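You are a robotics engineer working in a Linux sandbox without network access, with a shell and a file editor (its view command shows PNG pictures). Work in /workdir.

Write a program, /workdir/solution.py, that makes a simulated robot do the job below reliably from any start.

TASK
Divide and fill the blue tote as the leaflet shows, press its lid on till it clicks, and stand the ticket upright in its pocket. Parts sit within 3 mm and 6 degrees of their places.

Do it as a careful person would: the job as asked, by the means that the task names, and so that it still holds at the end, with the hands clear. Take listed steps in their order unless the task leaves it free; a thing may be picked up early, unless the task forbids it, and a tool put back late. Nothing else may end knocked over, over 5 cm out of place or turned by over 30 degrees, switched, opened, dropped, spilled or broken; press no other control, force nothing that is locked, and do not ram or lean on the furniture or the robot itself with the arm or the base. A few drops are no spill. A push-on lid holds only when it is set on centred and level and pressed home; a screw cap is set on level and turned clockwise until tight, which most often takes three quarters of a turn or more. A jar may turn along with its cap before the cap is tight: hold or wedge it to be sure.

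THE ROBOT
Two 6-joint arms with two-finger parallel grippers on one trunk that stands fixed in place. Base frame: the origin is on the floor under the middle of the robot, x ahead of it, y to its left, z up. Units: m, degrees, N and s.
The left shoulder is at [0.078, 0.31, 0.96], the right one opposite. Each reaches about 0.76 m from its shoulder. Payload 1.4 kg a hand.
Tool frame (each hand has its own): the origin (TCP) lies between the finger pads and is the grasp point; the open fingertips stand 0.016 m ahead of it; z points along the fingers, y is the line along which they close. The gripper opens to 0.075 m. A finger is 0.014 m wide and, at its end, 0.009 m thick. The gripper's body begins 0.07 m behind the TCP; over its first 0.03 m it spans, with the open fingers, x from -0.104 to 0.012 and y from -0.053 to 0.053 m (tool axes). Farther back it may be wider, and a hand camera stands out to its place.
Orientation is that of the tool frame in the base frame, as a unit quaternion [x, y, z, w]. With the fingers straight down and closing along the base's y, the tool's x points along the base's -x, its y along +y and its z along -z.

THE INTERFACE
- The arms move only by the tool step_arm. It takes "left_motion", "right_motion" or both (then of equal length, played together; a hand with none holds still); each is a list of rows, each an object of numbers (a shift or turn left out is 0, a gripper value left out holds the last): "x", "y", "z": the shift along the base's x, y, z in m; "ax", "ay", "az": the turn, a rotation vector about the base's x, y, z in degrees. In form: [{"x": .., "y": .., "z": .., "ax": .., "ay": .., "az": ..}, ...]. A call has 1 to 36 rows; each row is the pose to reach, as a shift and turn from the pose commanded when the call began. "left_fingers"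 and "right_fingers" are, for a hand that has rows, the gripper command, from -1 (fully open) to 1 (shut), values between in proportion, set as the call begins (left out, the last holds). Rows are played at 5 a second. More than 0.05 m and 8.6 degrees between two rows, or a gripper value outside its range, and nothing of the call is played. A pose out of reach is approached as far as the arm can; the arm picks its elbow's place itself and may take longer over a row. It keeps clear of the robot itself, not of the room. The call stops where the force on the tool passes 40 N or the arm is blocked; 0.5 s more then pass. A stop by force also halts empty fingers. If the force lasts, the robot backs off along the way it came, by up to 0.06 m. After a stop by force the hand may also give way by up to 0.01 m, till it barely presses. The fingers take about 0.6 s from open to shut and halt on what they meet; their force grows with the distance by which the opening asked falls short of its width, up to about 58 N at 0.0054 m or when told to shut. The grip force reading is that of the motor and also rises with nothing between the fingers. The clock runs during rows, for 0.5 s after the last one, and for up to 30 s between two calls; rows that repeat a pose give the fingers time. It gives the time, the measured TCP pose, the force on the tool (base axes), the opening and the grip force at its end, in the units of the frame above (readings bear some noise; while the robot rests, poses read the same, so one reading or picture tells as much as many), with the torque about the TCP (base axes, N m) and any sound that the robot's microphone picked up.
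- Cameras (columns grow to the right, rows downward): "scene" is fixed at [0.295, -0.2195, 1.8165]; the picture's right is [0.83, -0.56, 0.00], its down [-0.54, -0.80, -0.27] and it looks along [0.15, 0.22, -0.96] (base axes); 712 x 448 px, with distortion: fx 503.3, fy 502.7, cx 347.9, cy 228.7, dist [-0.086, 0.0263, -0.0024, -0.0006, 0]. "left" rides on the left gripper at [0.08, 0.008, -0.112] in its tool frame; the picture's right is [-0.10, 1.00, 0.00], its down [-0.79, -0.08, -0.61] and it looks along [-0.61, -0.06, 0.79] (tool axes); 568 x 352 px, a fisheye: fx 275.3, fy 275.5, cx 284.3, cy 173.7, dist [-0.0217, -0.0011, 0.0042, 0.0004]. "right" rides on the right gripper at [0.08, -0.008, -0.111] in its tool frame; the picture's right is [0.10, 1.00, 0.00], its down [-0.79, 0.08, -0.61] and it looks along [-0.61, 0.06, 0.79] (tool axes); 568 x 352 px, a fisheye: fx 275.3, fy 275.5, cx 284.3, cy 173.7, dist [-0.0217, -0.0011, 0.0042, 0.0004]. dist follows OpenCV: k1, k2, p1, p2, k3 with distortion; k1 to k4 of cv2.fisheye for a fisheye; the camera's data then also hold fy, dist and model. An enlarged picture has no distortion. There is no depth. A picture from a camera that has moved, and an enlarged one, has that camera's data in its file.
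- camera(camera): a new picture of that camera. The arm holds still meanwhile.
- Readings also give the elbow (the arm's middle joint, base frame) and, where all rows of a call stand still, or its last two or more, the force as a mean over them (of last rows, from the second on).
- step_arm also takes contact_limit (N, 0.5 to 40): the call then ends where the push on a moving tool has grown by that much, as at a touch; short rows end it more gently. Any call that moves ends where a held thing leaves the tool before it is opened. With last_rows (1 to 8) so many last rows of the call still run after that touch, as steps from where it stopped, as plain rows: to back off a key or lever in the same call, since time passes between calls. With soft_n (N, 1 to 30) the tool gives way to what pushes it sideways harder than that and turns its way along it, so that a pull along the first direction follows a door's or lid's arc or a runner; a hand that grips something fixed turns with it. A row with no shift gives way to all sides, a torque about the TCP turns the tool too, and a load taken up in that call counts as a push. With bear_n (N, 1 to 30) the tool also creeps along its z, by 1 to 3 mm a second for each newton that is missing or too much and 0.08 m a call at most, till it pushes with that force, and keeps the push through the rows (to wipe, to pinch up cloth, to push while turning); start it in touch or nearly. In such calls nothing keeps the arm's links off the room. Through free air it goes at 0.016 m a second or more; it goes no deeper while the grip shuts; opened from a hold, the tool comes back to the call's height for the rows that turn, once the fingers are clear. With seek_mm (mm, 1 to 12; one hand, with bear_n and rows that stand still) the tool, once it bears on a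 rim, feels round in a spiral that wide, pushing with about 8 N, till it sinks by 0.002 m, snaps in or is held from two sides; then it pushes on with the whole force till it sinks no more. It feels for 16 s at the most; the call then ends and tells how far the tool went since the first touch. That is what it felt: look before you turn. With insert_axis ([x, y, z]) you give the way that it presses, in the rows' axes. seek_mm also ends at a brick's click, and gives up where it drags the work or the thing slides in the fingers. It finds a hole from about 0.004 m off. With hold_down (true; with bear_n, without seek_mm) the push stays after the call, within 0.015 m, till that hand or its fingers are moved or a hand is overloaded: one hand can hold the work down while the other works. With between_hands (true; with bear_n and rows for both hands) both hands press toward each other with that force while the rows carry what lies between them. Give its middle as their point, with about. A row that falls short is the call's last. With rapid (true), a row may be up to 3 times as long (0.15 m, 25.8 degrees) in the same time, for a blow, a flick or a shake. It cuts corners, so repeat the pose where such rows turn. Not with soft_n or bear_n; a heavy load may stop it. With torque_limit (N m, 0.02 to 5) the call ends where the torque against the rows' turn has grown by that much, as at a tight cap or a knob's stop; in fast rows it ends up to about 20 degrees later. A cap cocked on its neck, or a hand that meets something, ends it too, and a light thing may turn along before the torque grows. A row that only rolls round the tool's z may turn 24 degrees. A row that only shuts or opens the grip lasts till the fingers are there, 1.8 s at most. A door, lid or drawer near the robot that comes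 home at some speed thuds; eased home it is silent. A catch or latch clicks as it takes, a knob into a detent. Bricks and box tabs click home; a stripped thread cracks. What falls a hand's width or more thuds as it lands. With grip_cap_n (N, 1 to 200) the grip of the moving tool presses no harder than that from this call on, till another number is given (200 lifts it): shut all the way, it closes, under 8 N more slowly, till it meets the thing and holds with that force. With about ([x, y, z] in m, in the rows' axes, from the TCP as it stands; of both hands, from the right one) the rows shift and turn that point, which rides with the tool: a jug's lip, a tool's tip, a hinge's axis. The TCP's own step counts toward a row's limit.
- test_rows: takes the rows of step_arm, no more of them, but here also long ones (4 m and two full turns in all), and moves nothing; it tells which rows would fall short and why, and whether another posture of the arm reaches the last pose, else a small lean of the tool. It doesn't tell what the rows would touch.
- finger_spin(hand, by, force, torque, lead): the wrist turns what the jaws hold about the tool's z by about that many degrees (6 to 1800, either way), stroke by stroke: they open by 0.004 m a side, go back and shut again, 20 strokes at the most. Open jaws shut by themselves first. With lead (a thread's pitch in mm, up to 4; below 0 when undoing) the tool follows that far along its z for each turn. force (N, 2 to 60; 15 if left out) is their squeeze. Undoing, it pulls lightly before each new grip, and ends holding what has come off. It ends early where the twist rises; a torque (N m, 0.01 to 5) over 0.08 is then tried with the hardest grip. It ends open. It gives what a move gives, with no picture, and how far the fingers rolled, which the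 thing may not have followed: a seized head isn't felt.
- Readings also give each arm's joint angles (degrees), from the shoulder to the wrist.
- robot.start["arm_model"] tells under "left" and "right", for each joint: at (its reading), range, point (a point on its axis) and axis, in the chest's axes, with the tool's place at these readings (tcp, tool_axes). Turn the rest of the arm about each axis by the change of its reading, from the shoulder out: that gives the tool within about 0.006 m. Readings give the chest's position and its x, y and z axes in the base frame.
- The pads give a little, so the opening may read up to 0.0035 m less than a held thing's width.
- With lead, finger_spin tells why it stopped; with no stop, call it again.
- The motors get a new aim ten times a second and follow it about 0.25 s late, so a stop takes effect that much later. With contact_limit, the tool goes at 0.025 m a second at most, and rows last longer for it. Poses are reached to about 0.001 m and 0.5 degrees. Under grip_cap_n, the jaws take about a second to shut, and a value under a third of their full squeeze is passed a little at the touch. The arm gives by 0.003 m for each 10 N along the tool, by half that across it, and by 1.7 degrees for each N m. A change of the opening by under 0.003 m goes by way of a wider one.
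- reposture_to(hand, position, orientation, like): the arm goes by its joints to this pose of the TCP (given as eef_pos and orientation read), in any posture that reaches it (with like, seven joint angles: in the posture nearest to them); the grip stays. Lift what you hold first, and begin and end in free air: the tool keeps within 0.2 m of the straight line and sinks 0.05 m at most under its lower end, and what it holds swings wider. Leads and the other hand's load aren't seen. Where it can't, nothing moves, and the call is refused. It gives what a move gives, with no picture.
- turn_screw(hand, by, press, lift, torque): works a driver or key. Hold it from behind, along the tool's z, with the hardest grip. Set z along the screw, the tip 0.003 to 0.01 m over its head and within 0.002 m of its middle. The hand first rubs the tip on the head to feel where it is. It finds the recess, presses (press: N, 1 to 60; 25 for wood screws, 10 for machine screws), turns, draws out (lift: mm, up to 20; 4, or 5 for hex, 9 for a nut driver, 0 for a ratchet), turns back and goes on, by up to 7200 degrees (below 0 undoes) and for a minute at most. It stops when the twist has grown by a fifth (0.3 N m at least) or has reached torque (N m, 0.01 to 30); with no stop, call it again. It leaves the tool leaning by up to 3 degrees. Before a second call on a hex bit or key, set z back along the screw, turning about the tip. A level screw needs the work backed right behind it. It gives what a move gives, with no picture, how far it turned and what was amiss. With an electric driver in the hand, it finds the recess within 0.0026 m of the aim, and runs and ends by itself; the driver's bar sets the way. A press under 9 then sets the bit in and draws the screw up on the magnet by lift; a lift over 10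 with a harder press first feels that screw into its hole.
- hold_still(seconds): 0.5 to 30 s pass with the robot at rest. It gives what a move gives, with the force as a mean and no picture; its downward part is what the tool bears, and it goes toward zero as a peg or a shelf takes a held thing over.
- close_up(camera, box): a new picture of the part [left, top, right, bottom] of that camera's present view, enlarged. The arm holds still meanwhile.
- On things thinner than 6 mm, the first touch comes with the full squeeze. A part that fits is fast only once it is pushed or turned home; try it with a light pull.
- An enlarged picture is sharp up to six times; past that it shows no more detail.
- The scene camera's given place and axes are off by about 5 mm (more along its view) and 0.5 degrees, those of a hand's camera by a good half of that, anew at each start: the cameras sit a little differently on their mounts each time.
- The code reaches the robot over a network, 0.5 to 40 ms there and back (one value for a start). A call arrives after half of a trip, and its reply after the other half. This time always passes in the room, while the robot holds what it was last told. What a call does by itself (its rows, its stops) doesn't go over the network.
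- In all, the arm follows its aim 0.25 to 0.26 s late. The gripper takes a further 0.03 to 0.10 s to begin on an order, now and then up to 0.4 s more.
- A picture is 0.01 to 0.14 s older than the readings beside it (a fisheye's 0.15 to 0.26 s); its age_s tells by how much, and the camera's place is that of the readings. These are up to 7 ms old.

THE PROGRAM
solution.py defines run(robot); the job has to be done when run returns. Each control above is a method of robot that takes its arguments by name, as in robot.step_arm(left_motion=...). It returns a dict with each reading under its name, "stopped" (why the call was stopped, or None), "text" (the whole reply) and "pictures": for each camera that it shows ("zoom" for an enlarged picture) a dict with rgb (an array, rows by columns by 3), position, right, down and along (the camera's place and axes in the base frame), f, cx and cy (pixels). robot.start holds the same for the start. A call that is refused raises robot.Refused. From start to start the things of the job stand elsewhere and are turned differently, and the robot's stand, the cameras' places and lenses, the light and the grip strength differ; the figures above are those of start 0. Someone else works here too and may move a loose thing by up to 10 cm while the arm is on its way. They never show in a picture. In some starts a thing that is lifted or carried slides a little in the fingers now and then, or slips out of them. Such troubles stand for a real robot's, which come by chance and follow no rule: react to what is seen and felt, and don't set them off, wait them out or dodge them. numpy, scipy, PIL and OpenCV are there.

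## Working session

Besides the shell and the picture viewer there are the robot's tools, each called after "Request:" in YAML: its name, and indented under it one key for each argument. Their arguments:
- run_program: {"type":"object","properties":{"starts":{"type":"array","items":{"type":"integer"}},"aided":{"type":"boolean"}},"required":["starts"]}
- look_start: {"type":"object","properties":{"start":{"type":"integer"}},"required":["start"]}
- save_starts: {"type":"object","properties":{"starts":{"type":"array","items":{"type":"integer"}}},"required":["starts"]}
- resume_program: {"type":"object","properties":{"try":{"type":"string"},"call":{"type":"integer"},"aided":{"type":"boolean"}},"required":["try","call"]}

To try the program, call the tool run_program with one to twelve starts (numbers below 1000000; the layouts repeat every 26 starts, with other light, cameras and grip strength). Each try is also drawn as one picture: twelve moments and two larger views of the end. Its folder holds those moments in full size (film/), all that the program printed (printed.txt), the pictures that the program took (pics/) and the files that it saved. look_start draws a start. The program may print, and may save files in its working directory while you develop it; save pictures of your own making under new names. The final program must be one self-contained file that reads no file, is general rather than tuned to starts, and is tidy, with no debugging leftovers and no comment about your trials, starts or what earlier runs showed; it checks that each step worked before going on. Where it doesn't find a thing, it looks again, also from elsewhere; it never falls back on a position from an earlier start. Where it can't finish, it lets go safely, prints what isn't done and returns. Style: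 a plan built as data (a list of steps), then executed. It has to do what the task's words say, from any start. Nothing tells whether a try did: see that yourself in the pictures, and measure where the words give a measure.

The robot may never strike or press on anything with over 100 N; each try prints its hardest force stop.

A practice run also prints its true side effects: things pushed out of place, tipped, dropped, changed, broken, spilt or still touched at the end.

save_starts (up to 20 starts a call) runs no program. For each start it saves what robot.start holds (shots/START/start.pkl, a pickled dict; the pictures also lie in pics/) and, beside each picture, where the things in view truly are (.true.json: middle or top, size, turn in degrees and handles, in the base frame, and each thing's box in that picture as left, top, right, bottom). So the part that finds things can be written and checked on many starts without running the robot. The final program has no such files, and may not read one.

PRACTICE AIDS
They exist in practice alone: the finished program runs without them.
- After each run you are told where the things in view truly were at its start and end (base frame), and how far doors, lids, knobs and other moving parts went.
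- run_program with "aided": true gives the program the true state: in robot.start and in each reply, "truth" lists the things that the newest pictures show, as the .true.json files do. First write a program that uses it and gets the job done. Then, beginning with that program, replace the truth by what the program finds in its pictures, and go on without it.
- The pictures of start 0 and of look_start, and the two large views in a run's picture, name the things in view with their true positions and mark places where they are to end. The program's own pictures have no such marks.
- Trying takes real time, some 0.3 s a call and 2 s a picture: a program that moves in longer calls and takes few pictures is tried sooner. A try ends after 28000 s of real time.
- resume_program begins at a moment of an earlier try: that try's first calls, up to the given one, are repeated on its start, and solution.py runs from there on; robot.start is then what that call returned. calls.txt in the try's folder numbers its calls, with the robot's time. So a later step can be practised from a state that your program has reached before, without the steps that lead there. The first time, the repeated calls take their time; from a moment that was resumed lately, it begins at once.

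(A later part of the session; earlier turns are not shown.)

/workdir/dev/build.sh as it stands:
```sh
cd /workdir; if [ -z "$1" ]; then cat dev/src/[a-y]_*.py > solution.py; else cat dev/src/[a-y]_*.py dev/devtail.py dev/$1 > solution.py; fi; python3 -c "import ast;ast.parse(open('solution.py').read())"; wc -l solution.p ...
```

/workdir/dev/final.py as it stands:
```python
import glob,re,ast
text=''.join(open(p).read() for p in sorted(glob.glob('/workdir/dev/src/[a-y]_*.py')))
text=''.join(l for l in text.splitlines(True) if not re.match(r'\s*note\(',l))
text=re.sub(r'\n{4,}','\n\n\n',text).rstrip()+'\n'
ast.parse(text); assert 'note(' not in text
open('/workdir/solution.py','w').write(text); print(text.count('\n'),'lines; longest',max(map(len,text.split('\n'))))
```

```bash
cd /workdir/dev; cat src/i_work.py
```

```text
# ---------------------------------------------------------------- handling things

SURE = {TOTE: 0.6, CLOSED: 0.5, LID: 0.6, RACK: 0.45, LONG: 0.5, SHORT: 0.5,
        TICKET: 0.35, SLEEVE: 0.35, FERRULE: 0.35, SPACER: 0.35}
DIM = 0.18
IN_HAND = (2, 1, 2, 0.3, 2, 0.4), (5, 2, 6, 0.3, 8, 0.4)
IN_SLOT = (1.5, 0.1, 0.02, 3, 0.02, 0.02), (4, 0.1, 0.02, 10, 0.02, 0.02)
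EDGE_ON, SLIPPED = (0.1, 1, 0.1, 0.3, 0.1, 0.4), (3, 1, 3, 0.3, 6, 0.4)
TOPPLED = (90, TABLE), (62, TABLE), (38, TABLE), (90, MAT + 42), (60, MAT + 25), (30, MAT + 10)
DRAWS = (12, 6), (20, 10), (28, 14), (36, 20)
SLIDE = (-1.2, 0, 5), (-1.2, 0.5, 0.5), (0.3, 1, -0.5), (1.8, 1, -1.5), (1.8, 0.5, -5), (0.6, 0, -8), (0, 0, -12)
FLOOR = 4.0
PLACES = {LONG: [shift(0, y, FLOOR) for y in (13, -24)], SHORT: [standing(x, 0, FLOOR, 90) for x in (-21.5, 21.5)],
          **{tube: [shift(x, y, FLOOR) for x in (0, -43, 43)] for tube, y in zip(TUBES, (34.5, -5.5, -40))}}


def corners(thing, margin=14):
    shape = thing.shape
    if shape in TUBES:
        low, high = (-shape.radius, -shape.radius, 0), (shape.radius, shape.radius, shape.height)
    else:
        low, high = shape.low.min(0), shape.high.max(0)
    return place(thing.pose, list(itertools.product(*zip(np.subtract(low, margin), np.add(high, margin)))))


class Worker(Scene):
    """Picks things up and sets them down, looking before each touch.

    `faint` counts how often a thing didn't show well from close by, though a search found it just there.
    """

    def __init__(self, robot):
        super().__init__(robot)
        self.grip, self.faint = None, collections.Counter()

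    def refit(self, view, thing, *spreads):
        """Update a thing from a view, trying the spreads in turn; tell whether it was seen."""
        sure = DIM if thing.shape is LONG and thing.base is self.tote else SURE[thing.shape]
        for spread in spreads:
            match = view.fit(self.group(thing), thing.pose, spread, self.others(thing))
            if thing is self.rack and match.score > 0.3:
                match = self.refit_rack(view, match)
            if match.score > sure * 0.8**self.faint[thing] and match.points > 45:
                thing.put(match.pose, thing.base)
                return True
        return False

    def refit_rack(self, view, match):
        """Better a match of the rack by seeing how each plate sits and leans in its slot."""
        rack = self.rack
        for _ in range(2):
            rack.put(match.pose)
            for part in self.things:
                if part.base is rack:
                    self.refit(view, part, *IN_SLOT)
            match = view.fit(self.group(rack), levelled(rack.pose, rack.position[2]), CLOSE, self.others(rack))
        return match

    def refit_held(self, view):
        """See how the held thing sits: square to the pads, along which it can slide and turn."""
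        thing, hold = self.grip.thing, self.grip.hold.pose
        thing.local = twist(untwist(thing.local @ hold) * [1, 1, 1, 0, 1, 0]) @ inverse(hold)
        if thing.shape in (LONG, SHORT) and self.grip.is_firm():
            self.refit(view, thing, EDGE_ON)
            thing.put(view.fit_end(thing.shape, thing.pose), thing.base)
            return self.refit(view, thing, EDGE_ON)
        if thing.shape in TUBES and self.grip.is_firm():
            return self.refit_held_tube(view, thing, hold)
        order = [1, 0, 2, 4, 3, 5] if abs(hold[0, 1]) > 0.7 else slice(None)
        return self.grip.is_firm() and self.refit(view, thing, *np.array(IN_HAND)[:, order])

    def refit_held_tube(self, view, tube, hold):
        """A tube that is in plain sight and doesn't match well has slid down between the pads or swung about them."""
        def fit(guess, spread):
            return view.fit([appearance(tube.shape, guess)], guess, spread, self.others(tube))

        match, pads = fit(tube.pose, IN_HAND[0]), shift(*place(hold, [0, 0, 10]))
        if match.score < 0.46 and match.points > 45:
            moves = [pads @ turn("y", swing) @ shift(z=-slide) @ inverse(pads)
                     for swing in (0, -15, 15) for slide in (0, 8, 16, 24)]
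            slipped = [fit(tube.base.pose @ inverse(hold) @ move, SLIPPED) for move in moves]
            note("SLID", tube.name, round(match.score, 2), [round(m.score, 2) for m in slipped])
            enough = np.clip(match.score + 0.12, 0.38, 0.44)
            better = [other for other in slipped if other.score > enough and other.points > 45]
            match = max([match] + better, key=lambda other: other.score)
        note("HELD", tube.name, round(match.score, 2), match.points, untwist(inverse(tube.pose) @ match.pose))
        if match.score > SURE[tube.shape] and match.points > 45:
            tube.put(match.pose, tube.base)
        return match.score > SURE[tube.shape]

    def traces(self, views, thing, area):
        """Where the views may show a thing at rest, as (match, pose); a tube may have toppled."""
        others = [(other.shape, other.pose) for other in self.things if thing not in (other, other.base)]
        rests = [(self.group(thing), np.eye(4), {self.tote: MAT, self.rack: RACK_FLOOR}.get(thing, TABLE))]
        if thing.shape in TUBES:
            for tilt, floor in TOPPLED:
                toppled = thing.shape.leaning(tilt)
                shape, offset = appearance(thing.shape, toppled)
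                rests.append(([(shape, toppled @ offset)], toppled, floor))
        if thing is self.lid:
            rests += [(alone(LID), np.eye(4), MAT + 42)]
        for group, offset, floor in rests:
            on_tote = floor > RACK_FLOOR
            within = self.tote.position[:2] + [[-75], [75]] if on_tote else area
            for _, match in self.spot(views, group, floor, within, others):
                as_seen = thing in (self.tote, self.lid) or leans(offset)
                pose = (match.pose if as_seen else levelled(match.pose, floor)) @ offset
                turned = thing in (self.tote, self.rack) and pose[:3, 0] @ thing.pose[:3, 0] < 0
                afloat = on_tote and apart(match.pose, self.tote.pose) > 85 or abs(match.pose[2, 3] - floor) > 20
                if leans(offset):
                    upper_half = place(pose, [[0, 0, z] for z in (30, 45, 60)])
                    afloat |= clearance(upper_half, others) > thing.shape.radius + 8
                    match = Match(match.pose, match.information, 0.85 * match.score, match.points)
                middle = place(pose, [[0, 0, 45 if thing is self.lid else thing.shape.height / 2]])
                plain = match.score > max(SURE[thing.shape], 0.45) and match.points > 90
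                if plain and not turned and not afloat and clearance(middle, others) > 8:
                    yield match, pose

    def find(self, arm, thing):
        """Look for a thing that isn't where it was, from one side after another and at last all over the table."""
        found = []
        for side in ALL_ROUND:
            views = self.circle(arm, thing.position, [side], 150)
            found += self.traces(views, thing, thing.position[:2] + [[-200], [200]])
            if any(match.score > SURE[thing.shape] + 0.2 and match.points > 140 for match, _ in found):
                break
        else:
            found += self.traces(self.sweep(), thing, AREA)
        if not found:
            raise Trouble(f"the {thing.name} can't be found")
        _, pose = max(found, key=lambda trace: trace[0].merit - apart(trace[1], thing.pose) / 2000)
        note("FOUND", thing.name, pose[:3, 3], (pose - thing.pose)[:3, 3], round(tilt_of(pose)), [(round(m.score, 2), m.points) for m, _ in found])
        in_tote = inverse(self.tote.pose) @ pose
        if thing.shape in TUBES and tilt_of(pose) < 15 and np.abs(in_tote[:2, 3]).max() < 55:
            thing.put(self.tote.pose @ levelled(in_tote, FLOOR), self.tote)
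        else:
            thing.put(pose)

    def hover(self, arm, stand, target, heights, tolerance, width=None, rise=35):
        """Bring the tool to `target(height)`, which depends on `stand`, till the camera sees it there."""
        stage, held = 0, self.grip and self.grip.thing
        for _ in range(8):
            arm.settle(arm.within_reach(target(heights[stage])), rise, width=width if stage or held else 0)
            view = self.view(arm, np.vstack([corners(thing) for thing in (stand, held) if thing]))
            if held and not (self.refit_held(view) or stage and self.grip.is_firm()):
                raise Trouble(f"the {held.name} isn't seen in the fingers")
            if not self.refit(view, stand, NEAR if tilt_of(stand.pose) < 15 else LYING):
                expected = stand.pose
                self.find(arm, stand)
                self.faint[stand] = self.faint[stand] + 1 if apart(expected, stand.pose) < 4 else 0
                raise Trouble(f"the {stand.name} wasn't where it had been")
            point = held.local if held else shift(z=16)
            wanted, reached = arm.within_reach(target(heights[stage])) @ point, arm.pose @ point
            error, off = untwist(inverse(wanted) @ reached), apart(wanted, reached)
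            note("hover", stand.name, error)
            if stage and off < tolerance and np.abs(error[3:]).max() < 1.5 * tolerance:
                break
            stage = int(off < 15)
        if not stage or off > 2 * tolerance + 1 or arm.margin(target(0)) < -4:
            raise Trouble(f"the hand doesn't come to rest over the {stand.name}")

    def fetch(self, grip):
        """Line the fingers up over a thing and grip it."""
        arm, thing, hold = grip.arm, grip.thing, grip.hold
        thing.put(thing.pose @ grip.start, thing.base)
        self.call(arm)
        stand, aim = thing.base or thing, hold.pose
        for tries_left in range(5, -1, -1):
            self.hover(arm, stand, lambda z: shift(z=z) @ thing.gripped @ aim, (60, 28), 2.0, hold.opening)
            arm.move(thing.gripped @ aim, step=10, rest=2)
            miss = place(inverse(arm.pose) @ thing.gripped @ hold.pose, [0, 0, 10])[0]
            note("down", untwist(inverse(arm.target) @ arm.pose), round(miss, 1))
            if abs(miss) < hold.slack + 0.3 * (tries_left < 3) or not tries_left:
                break
            aim = aim @ shift(0.5 * miss)
            arm.lift(60)
        arm.grip(0, hold.force)
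        note("width", arm.width)
        if not grip.is_firm():
            arm.grip(hold.opening)
            arm.lift(70)
            if thing.shape in TUBES:
                self.find(arm, thing)
            raise Trouble(f"the fingers missed the {thing.name}")
        grip.home = thing.gripped
        thing.put(grip.home, arm)
        thing.local[1, 3] = 0 if thing is not self.tote else thing.local[1, 3]
        self.grip = grip

    def release(self, gap, base=None):
        arm, thing = self.grip.arm, self.grip.thing
        self.grip = None
        thing.put(thing.pose, base)
        arm.grip(min(arm.width + gap, OPEN))
        arm.lift(70)

    def easiest(self, shape, goal, reserve=0):
        """The best grip on any thing of a shape that isn't in its place yet; one that is in the tote comes first."""
        loose = [thing for thing in self.things if thing.shape is shape and not thing.in_place]
        if not loose:
            self.note_tubes(self.sweep())
            raise Trouble(f"a {shape.name} is missing")
        loose = [thing for thing in loose if apart(thing.pose, self.tote.pose) < 90] or loose
        return min((best_grip(self.arms, thing, self.tote.pose @ goal, self.others(thing), reserve) for thing in loose),
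                   key=lambda grip: (grip.cost, grip.thing.position[0]))

    def take(self, shape, goal):
        """Pick up the handiest thing of a shape, unless one is held; return the arm, the thing and its goal."""
        if not self.grip:
            grip = self.easiest(shape, goal)
            for _ in range(4 * (shape not in PLATES)):
                if grip.cost < np.inf or not (self.relay(grip.thing, goal) or self.make_room(grip.thing)):
                    break
                grip = self.easiest(shape, goal)
            if grip.cost == np.inf:
                grip = self.easiest(shape, goal, STRETCH)
            if grip.cost == np.inf:
                raise Trouble(f"the {shape.name} is out of reach")
            note("TAKE", shape.name, grip.arm.side, round(180 - tilt_of(grip.hold.pose)), round(grip.cost, 1))
            racked = grip.thing.base is self.rack
            self.fetch(grip)
            grip.passing = False
            if racked:
                self.draw_rack()
            grip.arm.lift(85)
        return self.grip.arm, self.grip.thing, goal @ self.grip.end

    def drawn_racks(self):
        """Poses of the rack a little nearer than it first stood."""
        return [self.rack_home @ shift(y=-way) @ turn("z", sense * angle) for way, angle in DRAWS for sense in (-1, 1)]

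    def short_cost(self, rack, tote):
        """How hard it is to take the short dividers that are left from the rack to the tote, at those poses."""
        others = [(other.shape, other.pose) for other in self.things
                  if other.base is None and other not in (self.rack, self.tote)]
        shorts = [part for part in self.things if part.base is self.rack and part.shape is SHORT]
        if shorts and clearance(place(rack, RACK.top_edge()[0]), others + [(TOTE, tote)]) < 3:
            return np.inf
        others += [(RACK, rack), (TOTE, tote)] + [(LONG, tote @ goal) for goal in PLACES[LONG]]
        moved = [Thing(SHORT, rack @ levelled(part.local, 0)) for part in shorts]
        return max((best_grip([self.left], short, tote @ goal, others, RESERVE).cost
                    for short in moved for goal in PLACES[SHORT]), default=0)

    def draw_rack(self):
        """Draw the rack a little nearer by the gripped divider, if those behind it are hard to reach."""
        arm, rack = self.grip.arm, self.rack
        now, *places = [levelled(pose, rack.position[2]) for pose in [rack.pose] + self.drawn_racks()]
        hand = inverse(now) @ arm.pose
        costs = [max(self.short_cost(pose, self.tote.pose), 6) if arm.margin(pose @ hand) > -3 else np.inf
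                 for pose in places]
        if min(costs) + 1 < self.short_cost(now, self.tote.pose):
            note("DRAW", np.argmin(costs) + 1, np.array(costs))
            arm.drag(places[np.argmin(costs)] @ hand)
            note("DRAW", untwist(inverse(places[np.argmin(costs)] @ hand) @ arm.pose))
            rack.put(levelled(arm.pose @ inverse(hand), now[2, 3]))

    def free_spots(self, thing):
        """Places among the other things where a thing can stand on the table, the nearest first."""
        about = np.array([other.position for other in self.things if other.base is None]
                         + [self.berth[:3, 3] + [90, -250, 0]])
        yaws = np.add((0, -25, 25, -45, 45) if thing is self.lid else (0,), bearing(thing.pose[:, 0]))
        spots = [standing(x, y, TABLE, yaw) for x in np.arange(self.berth[0, 3], about[:, 0].max(), 20)
                 for y in np.arange(about[:, 1].min(), about[:, 1].max(), 20) for yaw in yaws]
        rim, others = thing.shape.top_edge()[0] * [1, 1, 0.2], self.others(thing)
        far = max(place(thing.pose, rim)[:, 0].max(), about[:, 0].max() + 20)
        for spot in sorted(spots, key=lambda spot: apart(spot, thing.pose))[:400 * len(yaws)]:
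            points = place(spot, rim)
            out_of_the_way = thing is self.lid or apart(spot, self.berth) > 160
            if out_of_the_way and points[:, 0].max() <= far and clearance(points, others) > 22:
                yield spot

    def best_stop(self, thing, stops, later, most):
        """Cost, grip and stop of the first (stop, goal) pair that a thing easily goes by, or of the best of `most`."""
        ways = [(np.inf, None, None)]
        grips = best_grips(self.arms, thing, (stop for stop, _ in stops), self.others(thing))
        for (stop, goal), grip in zip(stops, grips):
            if grip.cost < np.inf:
                onward = best_grip(self.arms, Thing(thing.shape, stop), goal, later, 2 * RESERVE)
                ways.append((onward.cost + grip.cost / 10, grip, stop))
                if onward.cost < 5.5 or len(ways) > most:
                    break
        return min(ways, key=lambda way: way[0])

    def relay(self, thing, goal, later=(), away_from=()):
        """Set a thing on a free spot from which a grip takes it to its goal, the `later` bodies being there too.

        A toppled tube that can't be stood up is laid down so that it can. Tell whether a way was found.
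        """
        spots = [spot for spot in self.free_spots(thing) if all(apart(spot, pose) > 130 for pose in away_from)]
        later = later or self.others(thing)
        cost, grip, spot = self.best_stop(thing, [(spot, self.tote.pose @ goal) for spot in spots], later, 40)
        if cost == np.inf and tilt_of(thing.pose) > 45:
            stops = [(spot @ turn("z", yaw) @ thing.shape.leaning(90), spot)
                     for spot in spots[::3] for yaw in range(0, 180, 30)]
            cost, grip, spot = self.best_stop(thing, stops, later, 60)
        if cost < np.inf:
            note("RELAY", thing.name, thing.position, spot[:3, 3], grip.arm.side, round(180 - tilt_of(grip.hold.pose)))
            self.fetch(grip)
            grip.arm.lift(85)
            self.set_down(spot @ grip.end)
        return cost < np.inf

    def make_room(self, thing):
        """Move the nearest tube away from a thing that the hands can't get at; tell whether there was one."""
        middle = thing.pose @ shift(z=30)
        tubes = [tube for tube in self.things if tube.shape in TUBES and tube is not thing and tube.base is None]
        return any(self.relay(tube, PLACES[tube.shape][0], away_from=[middle])
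                   for tube in sorted(tubes, key=lambda tube: apart(tube.pose, middle))
                   if apart(tube.pose, middle) < thing.shape.span + 90)

    def set_down(self, spot):
        """Put the held thing on the table."""
        arm, thing = self.grip.arm, self.grip.thing
        arm.settle(shift(z=40) @ spot @ inverse(thing.local), 45)
        self.refit_held(self.view(arm, corners(thing)))
        arm.settle(shift(z=20) @ spot @ inverse(thing.local), 30)
        arm.move(shift(z=-3) @ spot @ inverse(thing.local), step=7, rest=2)
        self.release(18)
        thing.put(shift(*(thing.pose - spot)[:2, 3]) @ spot)

    def offset(self, thing, goal):
        return untwist(inverse(self.tote.pose @ goal) @ thing.pose)

    def line_up(self, goal, heights, tolerance=1.0):
        def over(height):
            return self.tote.pose @ shift(z=height) @ goal @ inverse(self.grip.thing.local)

        self.hover(self.grip.arm, self.tote, over, heights, tolerance)

    def guide(self, poses, swing=0.0, pitch=0.0):
        """Lead the held thing through poses in the tote's frame, shoulder and wrist pulling by `swing` and `pitch`."""
        arm, thing = self.grip.arm, self.grip.thing
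        poses = [self.tote.pose @ pose @ inverse(thing.local) for pose in poses]
        arm.target = poses[-1]
        arm.play([arm.joints(pose) + [swing, 0, 0, pitch, 0, 0] for pose in poses + poses[-1:] * 2])

    def lower(self, goal, path):
        """Lower the held thing along (x, y, z) steps from its goal; tell the height that it got to."""
        self.guide([goal @ shift(*step) for step in path])
        note("lower", path[-1][2], self.offset(self.grip.thing, goal), self.grip.arm.reply[self.grip.arm.side + "_ft_force"])
        return self.offset(self.grip.thing, goal)[2]

    def sink(self, goal, heights, ahead=0.0):
        """Lower the held thing to one height after another, each step steered against the stray of the last."""
        steer = np.zeros(3)
        for z in heights:
            wanted = np.array([ahead if z < 30 else ahead / 2, 0, z])
            self.lower(goal, [wanted + steer])
            yield z, self.offset(self.grip.thing, goal)
            stray = self.offset(self.grip.thing, goal)[:3] - wanted
            steer = np.clip(steer - [0.65, 0.55, 0.4] * stray, [-4, -4, -9], 4)

    def slide_in(self, mouth, bias, aside):
        """A divider comes down a little to one end of its slot and slides along till that end drops in too."""
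        outward = (inverse(self.tote.pose @ mouth) @ turn("z", self.grip.arm.radial(self.tote.position)))[:2, :2]
        along, inward = np.array([np.sign(outward[0] @ [1, -1]), 0]), np.array([0, -outward[1, 0]])
        self.line_up(mouth @ shift(*(bias - 1.2) * along), (24, 11))
        return self.lower(mouth, [(*(bias + x) * along + y * inward + [0, aside], z) for x, y, z in SLIDE])

    def recover(self, afresh):
        """Rise clear after a trouble and look for a thing that has left the fingers; `afresh` puts a held one down."""
        for arm in self.arms:
            if arm.pose[2, 3] < 860:
                if 0.7 < arm.width < 8 and not self.grip:
                    arm.grip(arm.width + 12)
                arm.lift(865 - arm.pose[2, 3])
        if self.grip:
            self.grip.arm.grip(0, self.grip.hold.force)
            if not self.grip.is_firm():
                arm, thing, self.grip = self.grip.arm, self.grip.thing, None
                note("DROP", thing.name, thing.position, place(inverse(self.tote.pose), thing.position))
                thing.put(levelled(thing.pose, TABLE))
                self.find(arm, thing)
            elif self.grip.passing or afresh and self.grip.thing.shape not in PLATES:
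                self.put_aside()

    def put_aside(self):
        """Set the held thing down where it came from or, if that was in the tote or aslant, on a free spot."""
        arm, thing, home = self.grip.arm, self.grip.thing, self.grip.home
        if thing is not self.tote and (leans(home) or apart(home, self.tote.pose) < 90):
            spots = (spot @ way for spot in self.free_spots(thing) for way in symmetries(thing.shape, spot))
            home = next((spot for spot in spots if arm.margin(shift(z=40) @ spot @ inverse(thing.local)) > 5), home)
        self.set_down(home)

    def withdraw(self):
        """Set down whatever is still held, and take both hands away."""
        if self.grip:
            self.put_aside()
        for arm in self.arms:
            self.park(arm)
```

```bash
cd /workdir/dev; cat src/a_head.py src/h_plan.py src/e_arm.py src/f_world.py
```

```text
"""Divide and fill the blue tote, press its lid on and stand the ticket in its pocket.

Lengths are in millimetres and angles in degrees; poses are 4x4 matrices.
"""
import collections
import contextlib
import functools
import itertools

import cv2
import numpy as np
from scipy.optimize import least_squares
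from scipy.spatial.transform import Rotation




# ---------------------------------------------------------------- choosing grips

RESERVE, STRETCH, TRUNK_RADIUS = 8, -12, 182


class Hold:
    """Where the tool sits on a thing, how wide the thing is there, how far the fingers open and how hard they shut.

    The thing may sit `slack` beside its place on the pads, and is let go `fall` above its goal.
    """

    def __init__(self, pose, width, opening, cost=0.0, force=FULL_FORCE, fall=0.0, slack=5.0):
        self.pose, self.width, self.opening, self.cost = pose, width, opening, cost
        self.force, self.fall, self.slack = force, fall, slack


def tip_at(x, y, z, heading, tilt):
    """The tool pose that puts the middle of the fingertips at a point."""
    return shift(x, y, z) @ pointing(heading, tilt) @ shift(z=-16)


def holds(shape, toppled=False, cramped=False):
    """The ways to hold a thing; a toppled tube is held leaning enough to stand it up, or else across its middle."""
    if shape in TUBES:
        tilts, width = (40, 46, 52, 58) if toppled else range(22, 60, 6), 2 * shape.radius
        across = [Hold(tip_at(4, 0, z, 0, tilt), width, width + gap,
                       abs(tilt - 105) / 25 + abs(z - 30) / 16 + 40 / gap, 16)
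                  for tilt in range(75, 140, 15) for z in (14, 30, 46) for gap in (10, 22) if toppled]
        return across + [Hold(tip_at(6.5 * sine, 0, 46 + 3 * sine - deeper, 0, tilt), width, width + 22 - closer,
                              (tilt - 22) / 25 - deeper / 5 + closer / 8, 16, max(0, deeper - 2))
                         for tilt, sine in zip(tilts, np.sin(np.radians(tilts)))
                         for deeper, closer in ((0, 0), (0, 12) if cramped else (8, 0))]
    if shape is LID:
        return [Hold(tip_at(0, 0, np.clip(20 + tilt / 2, 40, 45), heading, tilt), width, min(width + 22, OPEN),
                     cost + abs(tilt - 28) / 25)
                for heading, width, cost in ((90, 64, 0), (0, 12, 2)) for tilt in (22, 28, 34, 40, 44, 47, 50, 53)]
    if shape is TOTE:
        return [Hold(shift(x, y) @ turn("z", heading + flip) @ tip_at(-6, 0, 30, 0, 0), 4.6, 24)
                for x, y, heading in ((0, 56, 0), (64.5, -5.5, 90), (-64.5, -5.5, 90)) for flip in (0, 180)]
    if shape is TICKET:
        return [Hold(tip_at(0, 3.7, 29, 90, 0), 64, OPEN, slack=0.9)]
    middle, depth = (0, 15) if shape is LONG else (-5.5, 12)
    return [Hold(shift(middle) @ turn("z", flip) @ tip_at(-7 + tilt / 5, 0, shape.height - depth, 0, tilt),
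                 3, 24, abs(tilt - 10) / 25) for flip in (0, 180) for tilt in range(-20, 50, 10)]


def symmetries(shape, pose):
    """The turns that leave a thing as it is; for a toppled tube, those that let the hand come from above."""
    step = 15 if shape in TUBES else 180 if shape in (LONG, LID, TICKET) else 360
    ways = [turn("z", angle) for angle in range(0, 360, step)]
    if tilt_of(pose) < 45:
        return ways
    flips = np.eye(4), shift(z=shape.height) @ turn("x", 180)
    return [way @ flip for way in ways for flip in flips if (pose @ way)[2, 0] < -0.82 * np.hypot(*pose[2, :2])]


class Grip:
    """A way of taking a thing from its home to a goal; a passing grip only moves it to a better place."""
    home, passing = None, True

    def __init__(self, cost, arm, thing, hold, start, end):
        self.cost, self.arm, self.thing, self.hold, self.start, self.end = cost, arm, thing, hold, start, end

    def is_firm(self):
        """Whether the opening suits the thing, the pads giving a little."""
        return max(self.hold.width - 4, 0.7) < self.arm.width < self.hold.width + 2


def effort(arm, pose, width, obstacles, reserve=0):
    """How awkward a tool pose is: infinite where it touches something or leaves less reach than `reserve`."""
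    if arm.margin(pose) < reserve / 4:
        return np.inf
    beyond = place(turn("z", arm.radial(pose[:, 3])), [reserve, 0, 20])
    margin = min(arm.margin(pose), arm.margin(shift(*beyond) @ pose)) - reserve / 4
    if margin < 0:
        return np.inf
    points = place(pose, hand_points(width))
    trunk = np.hypot(*points[points[:, 2] < 930, :2].T).min(initial=999) - TRUNK_RADIUS
    room = min(14, points[:, 2].min() - TABLE, trunk, clearance(points[points[:, 2] < 830], obstacles))
    askew = abs(arm.joints(pose)[5]) / 150 + 12 * pose[2, 1]**2
    return 6 / (margin + 4) + 16 / (room + 3) + askew if room > 0.8 else np.inf


def best_grips(arms, thing, goals, obstacles, reserve=0):
    """For each goal, the easiest way for one of the arms to take a thing there."""
    def easiest(arm, hold, pose, width, reserve=0):
        return min(((effort(arm, pose @ way @ hold.pose, width, obstacles, reserve), way)
                    for way in symmetries(thing.shape, pose)), key=lambda pair: pair[0])

    picks = [(arm, hold, *easiest(arm, hold, thing.gripped, hold.opening, reserve))
             for arm, hold in itertools.product(arms, holds(thing.shape, tilt_of(thing.pose) > 45, bool(thing.base)))]
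    for goal in goals:
        grips = [Grip(np.inf, None, thing, None, None, None)]
        for arm, hold, cost, start in picks:
            if cost < np.inf:
                more, end = easiest(arm, hold, shift(z=hold.fall) @ goal, hold.width + 3)
                grips.append(Grip(hold.cost + cost + more, arm, thing, hold, start, end))
        yield min(grips, key=lambda grip: grip.cost)


def best_grip(arms, thing, goal, obstacles, reserve=0):
    return next(best_grips(arms, thing, [goal], obstacles, reserve))


def shifting_grip(arms, tube, goal, obstacles):
    """The easiest way to shift a tube to a goal in the same cell, without turning it."""
    def cost(arm, hold, way):
        return (hold.cost + effort(arm, tube.pose @ way @ hold.pose, hold.opening, obstacles)
                + effort(arm, shift(z=2) @ goal @ way @ hold.pose, hold.width + 3, obstacles))

    choices = itertools.product(arms, holds(tube.shape, cramped=True), symmetries(tube.shape, goal))
    return min((Grip(cost(arm, hold, way), arm, tube, hold, way, way) for arm, hold, way in choices),
               key=lambda grip: grip.cost)
# ---------------------------------------------------------------- moving the arms

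OPEN, FULL_FORCE = 75.0, 200
ROW_SHIFT, ROW_TURN = 42.0, 7.5
RUN_UP = np.array([1.5, 0, 2.0, 0, 2.0, 2.5])
SLACK = np.array([0, 1.1, 1.1, 0.9, 0, 0])
OVERRUN = np.array([5, 2, 4, 2, 2, 3])
AIM_RANGE = JOINT_LOW - OVERRUN, JOINT_HIGH + OVERRUN


class Trouble(Exception):
    """A step didn't go as it should."""


class Arm:
    """One arm. Its poses are those that the camera calibration takes for the true ones."""

    def __init__(self, robot, side):
        self.robot, self.side, self.sign = robot, side, 1 if side == "left" else -1
        self.lens = robot.start["pictures"][side]
        self.offset, self.heard, self.gain = np.zeros(6), "", white_balance(self.lens["rgb"])
        self.read(robot.start)
        self.aim = forward(self.sign, self.q)
        camera = shift(*1000 * np.array(self.lens["position"]))
        axes = np.transpose([self.lens[axis] for axis in ("right", "down", "along")])
        camera[:3, :3] = Rotation.from_matrix(axes).as_matrix()
        tool = shift(*1000 * np.array(robot.start[side + "_eef_pos"]))
        tool[:3, :3] = Rotation.from_quat(robot.start[side + "_orientation"]).as_matrix()
        self.mount = self.nominal_mount = inverse(tool) @ camera
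        self.target = self.pose

    def read(self, reply):
        self.reply, self.q = reply, np.delete(reply[self.side + "_joint angles"], 2)
        self.heard += str(reply.get("heard", ""))
        self.width = 1000 * reply[self.side + "_width"]

    @property
    def pose(self):
        return forward(self.sign, self.q + self.offset)

    def eye_at(self, q):
        return forward(self.sign, q + self.offset) @ self.mount

    def joints(self, pose):
        return backward(self.sign, pose) - self.offset

    def margin(self, pose):
        """How many degrees the nearest joint stays from the end of its range."""
        q = self.joints(pose)
        return min((q - JOINT_LOW).min(), (JOINT_HIGH - q).min())

    def radial(self, point):
        return bearing(point[:3] - arm_base(self.sign))

    def within_reach(self, pose):
        """The pose, drawn towards the shoulder as far as the elbow needs."""
        way = turn("z", self.radial(pose[:, 3]))[:3, 0]
        for _ in range(100):
            q = self.joints(pose)
            if q[2] < JOINT_LOW[2]:
                pose = shift(*-3 * way) @ pose
            elif q[3] > JOINT_HIGH[3] - 2:
                pose = shift(*-2 * way[:2], -2) @ pose
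            else:
                break
        return pose

    def play(self, path, width=None, **options):
        """Send a list of joint positions as rows; tell whether they were all played."""
        path = list(np.clip(path, *AIM_RANGE))
        poses = [forward(self.sign, q) for start, end in zip([backward(self.sign, self.aim)] + path, path)
                 for q in self.rows_to(start, end, ROW_SHIFT + 5)]
        if width is not None:
            options[self.side + "_fingers"] = float(np.clip(1 - 2 * width / OPEN, -1, 1))
        for first in range(0, len(poses), 20):
            rows = [dict(zip(("x", "y", "z", "ax", "ay", "az"),
                             map(float, np.r_[(pose - self.aim)[:3, 3] / 1000, untwist(pose @ inverse(self.aim))[3:]])))
                    for pose in poses[first:first + 20]]
            self.read(self.robot.step_arm(**{self.side + "_motion": rows}, **options))
            self.aim = poses[first + len(rows) - 1]
            fell_short = any(words in self.reply["text"] for words in ("commanded pose now", "out of reach"))
            if self.reply["stopped"] or fell_short:
                self.aim, self.target = forward(self.sign, self.q), self.pose
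                if self.reply["stopped"]:
                    raise Trouble(f"the {self.side} arm stopped: {self.reply['stopped']}")
                return False
        return True

    def rows_to(self, start, end, step=ROW_SHIFT):
        """Joint positions from `start` to `end`, evenly spaced, the height changing evenly too."""
        heights = forward(self.sign, start)[2, 3], forward(self.sign, end)[2, 3]
        for count in itertools.count(1):
            poses = [forward(self.sign, q) for q in np.linspace(start, end, count + 1)]
            moves = np.array([untwist(inverse(a) @ b) for a, b in zip(poses, poses[1:])])
            if (np.linalg.norm(moves.reshape(-1, 2, 3), axis=2) <= (step, ROW_TURN)).all():
                break
        return [backward(self.sign, shift(z=max(0, z - pose[2, 3])) @ pose).clip(*AIM_RANGE)
                for pose, z in zip(poses, np.linspace(*heights, count + 1))][1:-1] + [end]

    def move(self, *poses, step=ROW_SHIFT, rest=0, **options):
        """Go through the poses, pausing for a row at each corner and for `rest` rows at the end."""
        path = [backward(self.sign, self.aim)]
        for pose in poses:
            path += self.rows_to(path[-1], self.joints(pose), step)
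            path.append(path[-1])
        self.target = poses[-1]
        return self.play(path[1:-1] + path[-1:] * rest, **options)

    def settle(self, pose, rise=30, **options):
        """Come down on a pose with every joint running its usual way, so that friction repeats."""
        end, above = self.joints(pose), self.joints(self.within_reach(shift(z=rise) @ pose))
        above[1] = min(above[1], end[1] - 2.3)
        if abs(above[3] - end[3]) < 2.3:
            above[3] = end[3] + 2.3 * np.sign(end[3] - self.joints(shift(z=-15) @ pose)[3])
        outside = above - RUN_UP * np.where(end - above > -0.3, 1, -1)
        path = [backward(self.sign, self.aim)]
        if self.target[2, 3] < pose[2, 3] + rise - 5:
            lifted = self.within_reach(shift(z=pose[2, 3] + rise - self.target[2, 3]) @ self.target)
            path += self.rows_to(path[-1], self.joints(lifted))
            path.append(path[-1])
        path += self.rows_to(path[-1], outside) + [outside, (outside + above) / 2, above]
        path += self.rows_to(above, end, 11) + [end, end]
        self.target = pose
        if self.play(path[1:], **options) and np.linalg.norm((self.pose - pose)[:3, 3]) < 25:
            note("miss", self.q - end, end - above)
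            miss = untwist(inverse(self.aim) @ forward(self.sign, self.q))
            trust = np.clip(abs(miss) / [3, 3, 3, 1.2, 1.2, 1.2], 0.3, 0.8)
            self.aim = self.aim @ twist(trust * miss)

    def drag(self, pose):
        """Go to a pose against friction, adding to each joint's aim what it still falls short by."""
        end, extra = self.joints(pose), np.zeros(6)
        self.move(pose, step=5, rest=2)
        for _ in range(4):
            extra = np.clip(extra + 0.8 * (end - self.q), -6, 6)
            self.play([end + extra] * 3)

    def lift(self, height, **options):
        """Rise straight up: the joints first take up their slack, so that they all start together."""
        start = self.joints(self.target)
        self.target = self.within_reach(shift(z=height) @ self.target)
        low = self.joints(self.within_reach(shift(z=min(height, 25)) @ forward(self.sign, start + self.offset)))
        slack = SLACK * np.clip((low - start) / 0.5, -1, 1)
        path = [start] + self.rows_to(start, low, 9) + self.rows_to(low, self.joints(self.target), 25)
        return self.play([backward(self.sign, self.aim)] + [q + slack for q in path + path[-1:]], **options)

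    def pressing(self, pose, depth):
        """The joint positions that make the springy arm push straight down at a pose."""
        q = self.joints(pose)
        lever = np.array([forward(self.sign, q + step)[2, 3] - forward(self.sign, q)[2, 3] for step in np.eye(6)])
        return q - depth * lever / (lever @ lever)

    def grip(self, width, force=FULL_FORCE):
        """Move the fingers; the jolt of their meeting a thing can stop the call, which is then repeated."""
        rows = 3 if force == FULL_FORCE else 7
        for _ in range(2):
            with contextlib.suppress(Trouble):
                return self.play([backward(self.sign, self.aim)] * rows, width, grip_cap_n=force)
        raise Trouble(f"the {self.side} fingers are hindered")

    def photograph(self, points):
        """An enlarged picture that holds the given points, as far as the camera sees them."""
        local = place(inverse(self.eye_at(self.q)), points)
        off_axis = np.hypot(local[:, 0], local[:, 1]) + 1e-9
        pixels = local[:, :2] * (self.lens["f"] * np.arctan2(off_axis, local[:, 2]) / off_axis)[:, None]
        pixels += self.lens["cx"], self.lens["cy"]
        low, high = pixels.min(0).clip([60, 0], [440, 190]), pixels.max(0).clip([120, 60], [508, 260])
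        box = [int(v) for v in np.r_[low, np.maximum(high, low + 60)]]
        return self.robot.close_up(camera=self.side, box=box)["pictures"]["zoom"]

    def viewpoint(self, point, distance, heading, tilt, lean=0.0):
        """The tool pose from which the camera sees a point well clear of the fingers."""
        pose = pointing(heading, tilt, lean)
        return shift(*(point[:3] - place(pose @ self.mount, distance * np.array([0, -0.29, 0.96])))) @ pose


# ---------------------------------------------------------------- what stands where

class Thing:
    """A thing that stands by itself, or is fixed to a base: the rack, the tote or an arm."""

    def __init__(self, shape, pose, base=None):
        self.shape, self.name = shape, shape.name
        self.in_place, self.tries = False, 0
        self.put(pose, base)

    def put(self, pose, base=None):
        self.base, self.local = base, pose if base is None else inverse(base.pose) @ pose

    @property
    def pose(self):
        return self.local if self.base is None else self.base.pose @ self.local

    @property
    def position(self):
        return self.pose[:3, 3]

    @property
    def gripped(self):
        """Its pose once the fingers have shut on it: they set a divider that leans in the rack straight."""
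        racked = self.shape in (LONG, SHORT) and isinstance(self.base, Thing) and self.base.shape is RACK
        return self.base.pose @ levelled(self.local, 0) if racked else self.pose


def alone(shape):
    return [(shape, np.eye(4))]


def levelled(pose, floor):
    return standing(*pose[:2, 3], floor, bearing(pose[:, 0]))


def leans(pose):
    return 15 < tilt_of(pose) < 80


def apart(first, second):
    return np.hypot(*(first - second)[:2, 3])


def clearance(points, bodies):
    """The least distance between some points and some (shape, pose) pairs, up to 30."""
    least = 30
    for shape, pose in bodies:
        local = (points - pose[:3, 3]) @ pose[:3, :3]
        near = local[:, 0]**2 + local[:, 1]**2 < (shape.span + least)**2
        if near.any():
            least = min(least, shape.distance(local[near]).min())
    return least


def calibrate(sightings):
    """Set the arms' joint offsets and camera mounts so that the sightings agree and stand level.

    A sighting is a view, the match found in it, the thing seen and the height it stands on.
    """
    arms = list({view.arm: 0 for view, _, _, _ in sightings})
    floors = {thing: floor for _, _, thing, floor in sightings}
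    starts = {thing: levelled(thing.pose, floor) for thing, floor in floors.items()}
    play = np.array([0.25, 0.12, 0.12, 0.12, 0.15, 0.15])
    seen = []
    for view, match, thing, _ in sightings:
        relative = inverse(view.eye) @ match.pose
        sway = np.transpose([untwist(inverse(match.pose) @ view.arm.eye_at(view.q + step) @ relative)
                             for step in np.diag(play)])
        noise = 4 * np.linalg.inv(match.information) + sway @ sway.T + np.diag([0.3, 0.3, 0.3, 0.1, 0.1, 0.1])**2
        seen.append((view, relative, thing, np.linalg.inv(np.linalg.cholesky(noise))))
    on_mat, on_table = [50, 50, 1.5, 0.8, 0.8, 20], [50, 50, 0.3, 0.1, 0.1, 20]
    spread = np.r_[np.tile([1.5] * 6 + [2.0] * 3 + [0.3] * 3, len(arms)),
                   np.ravel([on_mat if thing.shape is TOTE else on_table for thing in starts])]

    def adopt(scaled):
        """Give the arms and things these values, and return the weighted errors that are left."""
        values = (scaled * spread).reshape(-1, 6)
        for arm, offset, mount in zip(arms, values[0::2], values[1::2]):
            arm.offset, arm.mount = offset, arm.nominal_mount @ twist(mount)
        poses = {thing: start @ twist(value) for (thing, start), value in zip(starts.items(), values[2 * len(arms):])}
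        errors = [weight @ untwist(inverse(poses[thing]) @ view.eye @ relative)
                  for view, relative, thing, weight in seen]
        for thing, pose in poses.items():
            thing.put(pose)
        return np.concatenate([error / (1 + error @ error / 25)**0.25 for error in errors] + [scaled])

    adopt(least_squares(adopt, np.zeros(len(spread)), max_nfev=15).x)
```

```bash
cd /workdir/dev; python3 final.py; cp /workdir/solution.py final_v2.py; rm -rf src_v15; cp -r src src_v15; cat xa.py xc.py devtail.py; sh build.sh xc.py
```

```text
1811 lines; longest 120
LOUD=('FOUND','RELAY','DROP','FEW')
def main(robot): job(robot)
LOUD=('FOUND','RELAY','DROP','FEW','SHIFT')
_m=Packer.measure_tube; _l=Packer.bring_tube
def bring(self,shape,goal):
    k=[i for i,g in enumerate(PLACES[shape]) if g is goal][0]
    return _l(self,shape,goal)
def measure(self,tube,goal):
    off=_m(self,tube,goal)
    k=[i for i,g in enumerate(PLACES[tube.shape]) if g is goal][0]
    row=all(t.in_place or t is tube for t in self.things if t.shape is tube.shape)
    if row and not hasattr(tube,'forced') and tube.tries>1 and (k==0 or k==1+(tube.shape is FERRULE)):
        tube.forced=True; return 9
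    return off
Packer.measure_tube=measure
def main(robot): job(robot)


# ---------------------------------------------------------------- development only
import pickle, time, traceback
np.set_printoptions(suppress=True, linewidth=200, precision=1)
SHAPES = {s.name: s for s in (TOTE, CLOSED, LID, RACK, LONG, SHORT, TICKET) + TUBES}
class Proxy:
    def __init__(self, robot): self.robot, self.start, self.Refused, self.n, self.last, self.calls = robot, robot.start, robot.Refused, 0, robot.start, []
    def __getattr__(self, name):
        def call(**k):
            r = getattr(self.robot, name)(**k); self.n += 1
            if name != 'close_up':
                self.last = r; self.calls.append((self.n, {a: b for a, b in r.items() if a not in ('pictures', 'truth')}))
                tail = r['text'].split('\n')[0]
                if 'commanded pose now' in r['text'] and not r['stopped'] or r.get('heard') and 'snap' not in str(r['heard']):
                    print('  #%d' % self.n, r['stopped'], [l[:150] for l in r['text'].split('\n') if any(w in l for w in ('click', 'thud', 'heard', 'sound', 'short'))])
            else: self.truth = r.get('truth')
            return r
        return call
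FITS = []
NOTES = open('notes.txt', 'w')
def note(*a):
    print('#%d' % PROXY.n, *a, file=NOTES, flush=True)
    if a[0] in LOUD: print('#%d' % PROXY.n, *a)
LOUD = ('LID', 'PRESS', 'TROUBLE')
_init, _fit = View.__init__, View.fit
def init(self, picture, arm, hands):
    _init(self, picture, arm, hands); self.n = PROXY.n; self.truth = PROXY.truth
    self.rec = dict(n=self.n, side=arm.side, q=arm.q, f=self.focal, c=self.centre, hands=[(h.width, h.pose) for h in hands], truth=self.truth, offset=arm.offset, mount=arm.mount)
def fit(self, group, guess, spread, others=()):
    m = _fit(self, group, guess, spread, others)
    FITS.append(dict(view=self.rec, offset=self.arm.offset, mount=self.arm.mount, group=[(s.name, p) for s, p in group], guess=guess, spread=spread, others=[(s.name, p) for s, p in others], pose=m.pose, score=m.score, points=m.points, info=m.information, last=self.n == PROXY.n))
    return m
View.__init__, View.fit = init, fit
def save(w, extra=None):
    ix = lambda b: None if b is None else b.side if isinstance(b, Arm) else w.things.index(b)
    pickle.dump(dict(arms=[{k: v for k, v in a.__dict__.items() if k not in ('robot', 'reply', 'lens')} for a in w.arms], lens=[{k: v for k, v in a.lens.items() if k != 'rgb'} for a in w.arms],
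                     things=[(t.name, t.local, ix(t.base)) for t in w.things], extra=extra, n=PROXY.n), open('state%03d.pkl' % PROXY.n, 'wb'))
def restore(cls, robot, path):
    d = pickle.load(open(path, 'rb')); w = cls.__new__(cls); w.arms = []
    for a, lens in zip(d['arms'], d['lens']):
        arm = Arm.__new__(Arm); arm.__dict__.update(a); arm.robot, arm.lens, arm.reply = robot, lens, robot.start; w.arms.append(arm)
    w.left, w.right = w.arms; w.things = []
    for n, local, _ in d['things']: t = Thing(SHAPES[n], local); w.things.append(t)
    for t, (_, _, b) in zip(w.things, d['things']): t.base = None if b is None else getattr(w, b) if isinstance(b, str) else w.things[b]
    w.tote, w.lid, w.rack = [[t for t in w.things if t.shape is s][0] for s in (TOTE, LID, RACK)]; PROXY.n = d['n']
    return w, d['extra']
job = run
def run(robot):
    global PROXY
    PROXY = Proxy(robot); t0 = time.time()
    try: main(PROXY)
    except Exception: traceback.print_exc(limit=-3, file=__import__('sys').stdout)
    finally: pickle.dump((FITS, PROXY.calls), open('log.pkl', 'wb')); print('calls', PROXY.n, 'time', PROXY.last['time'])
1904 solution.py
```

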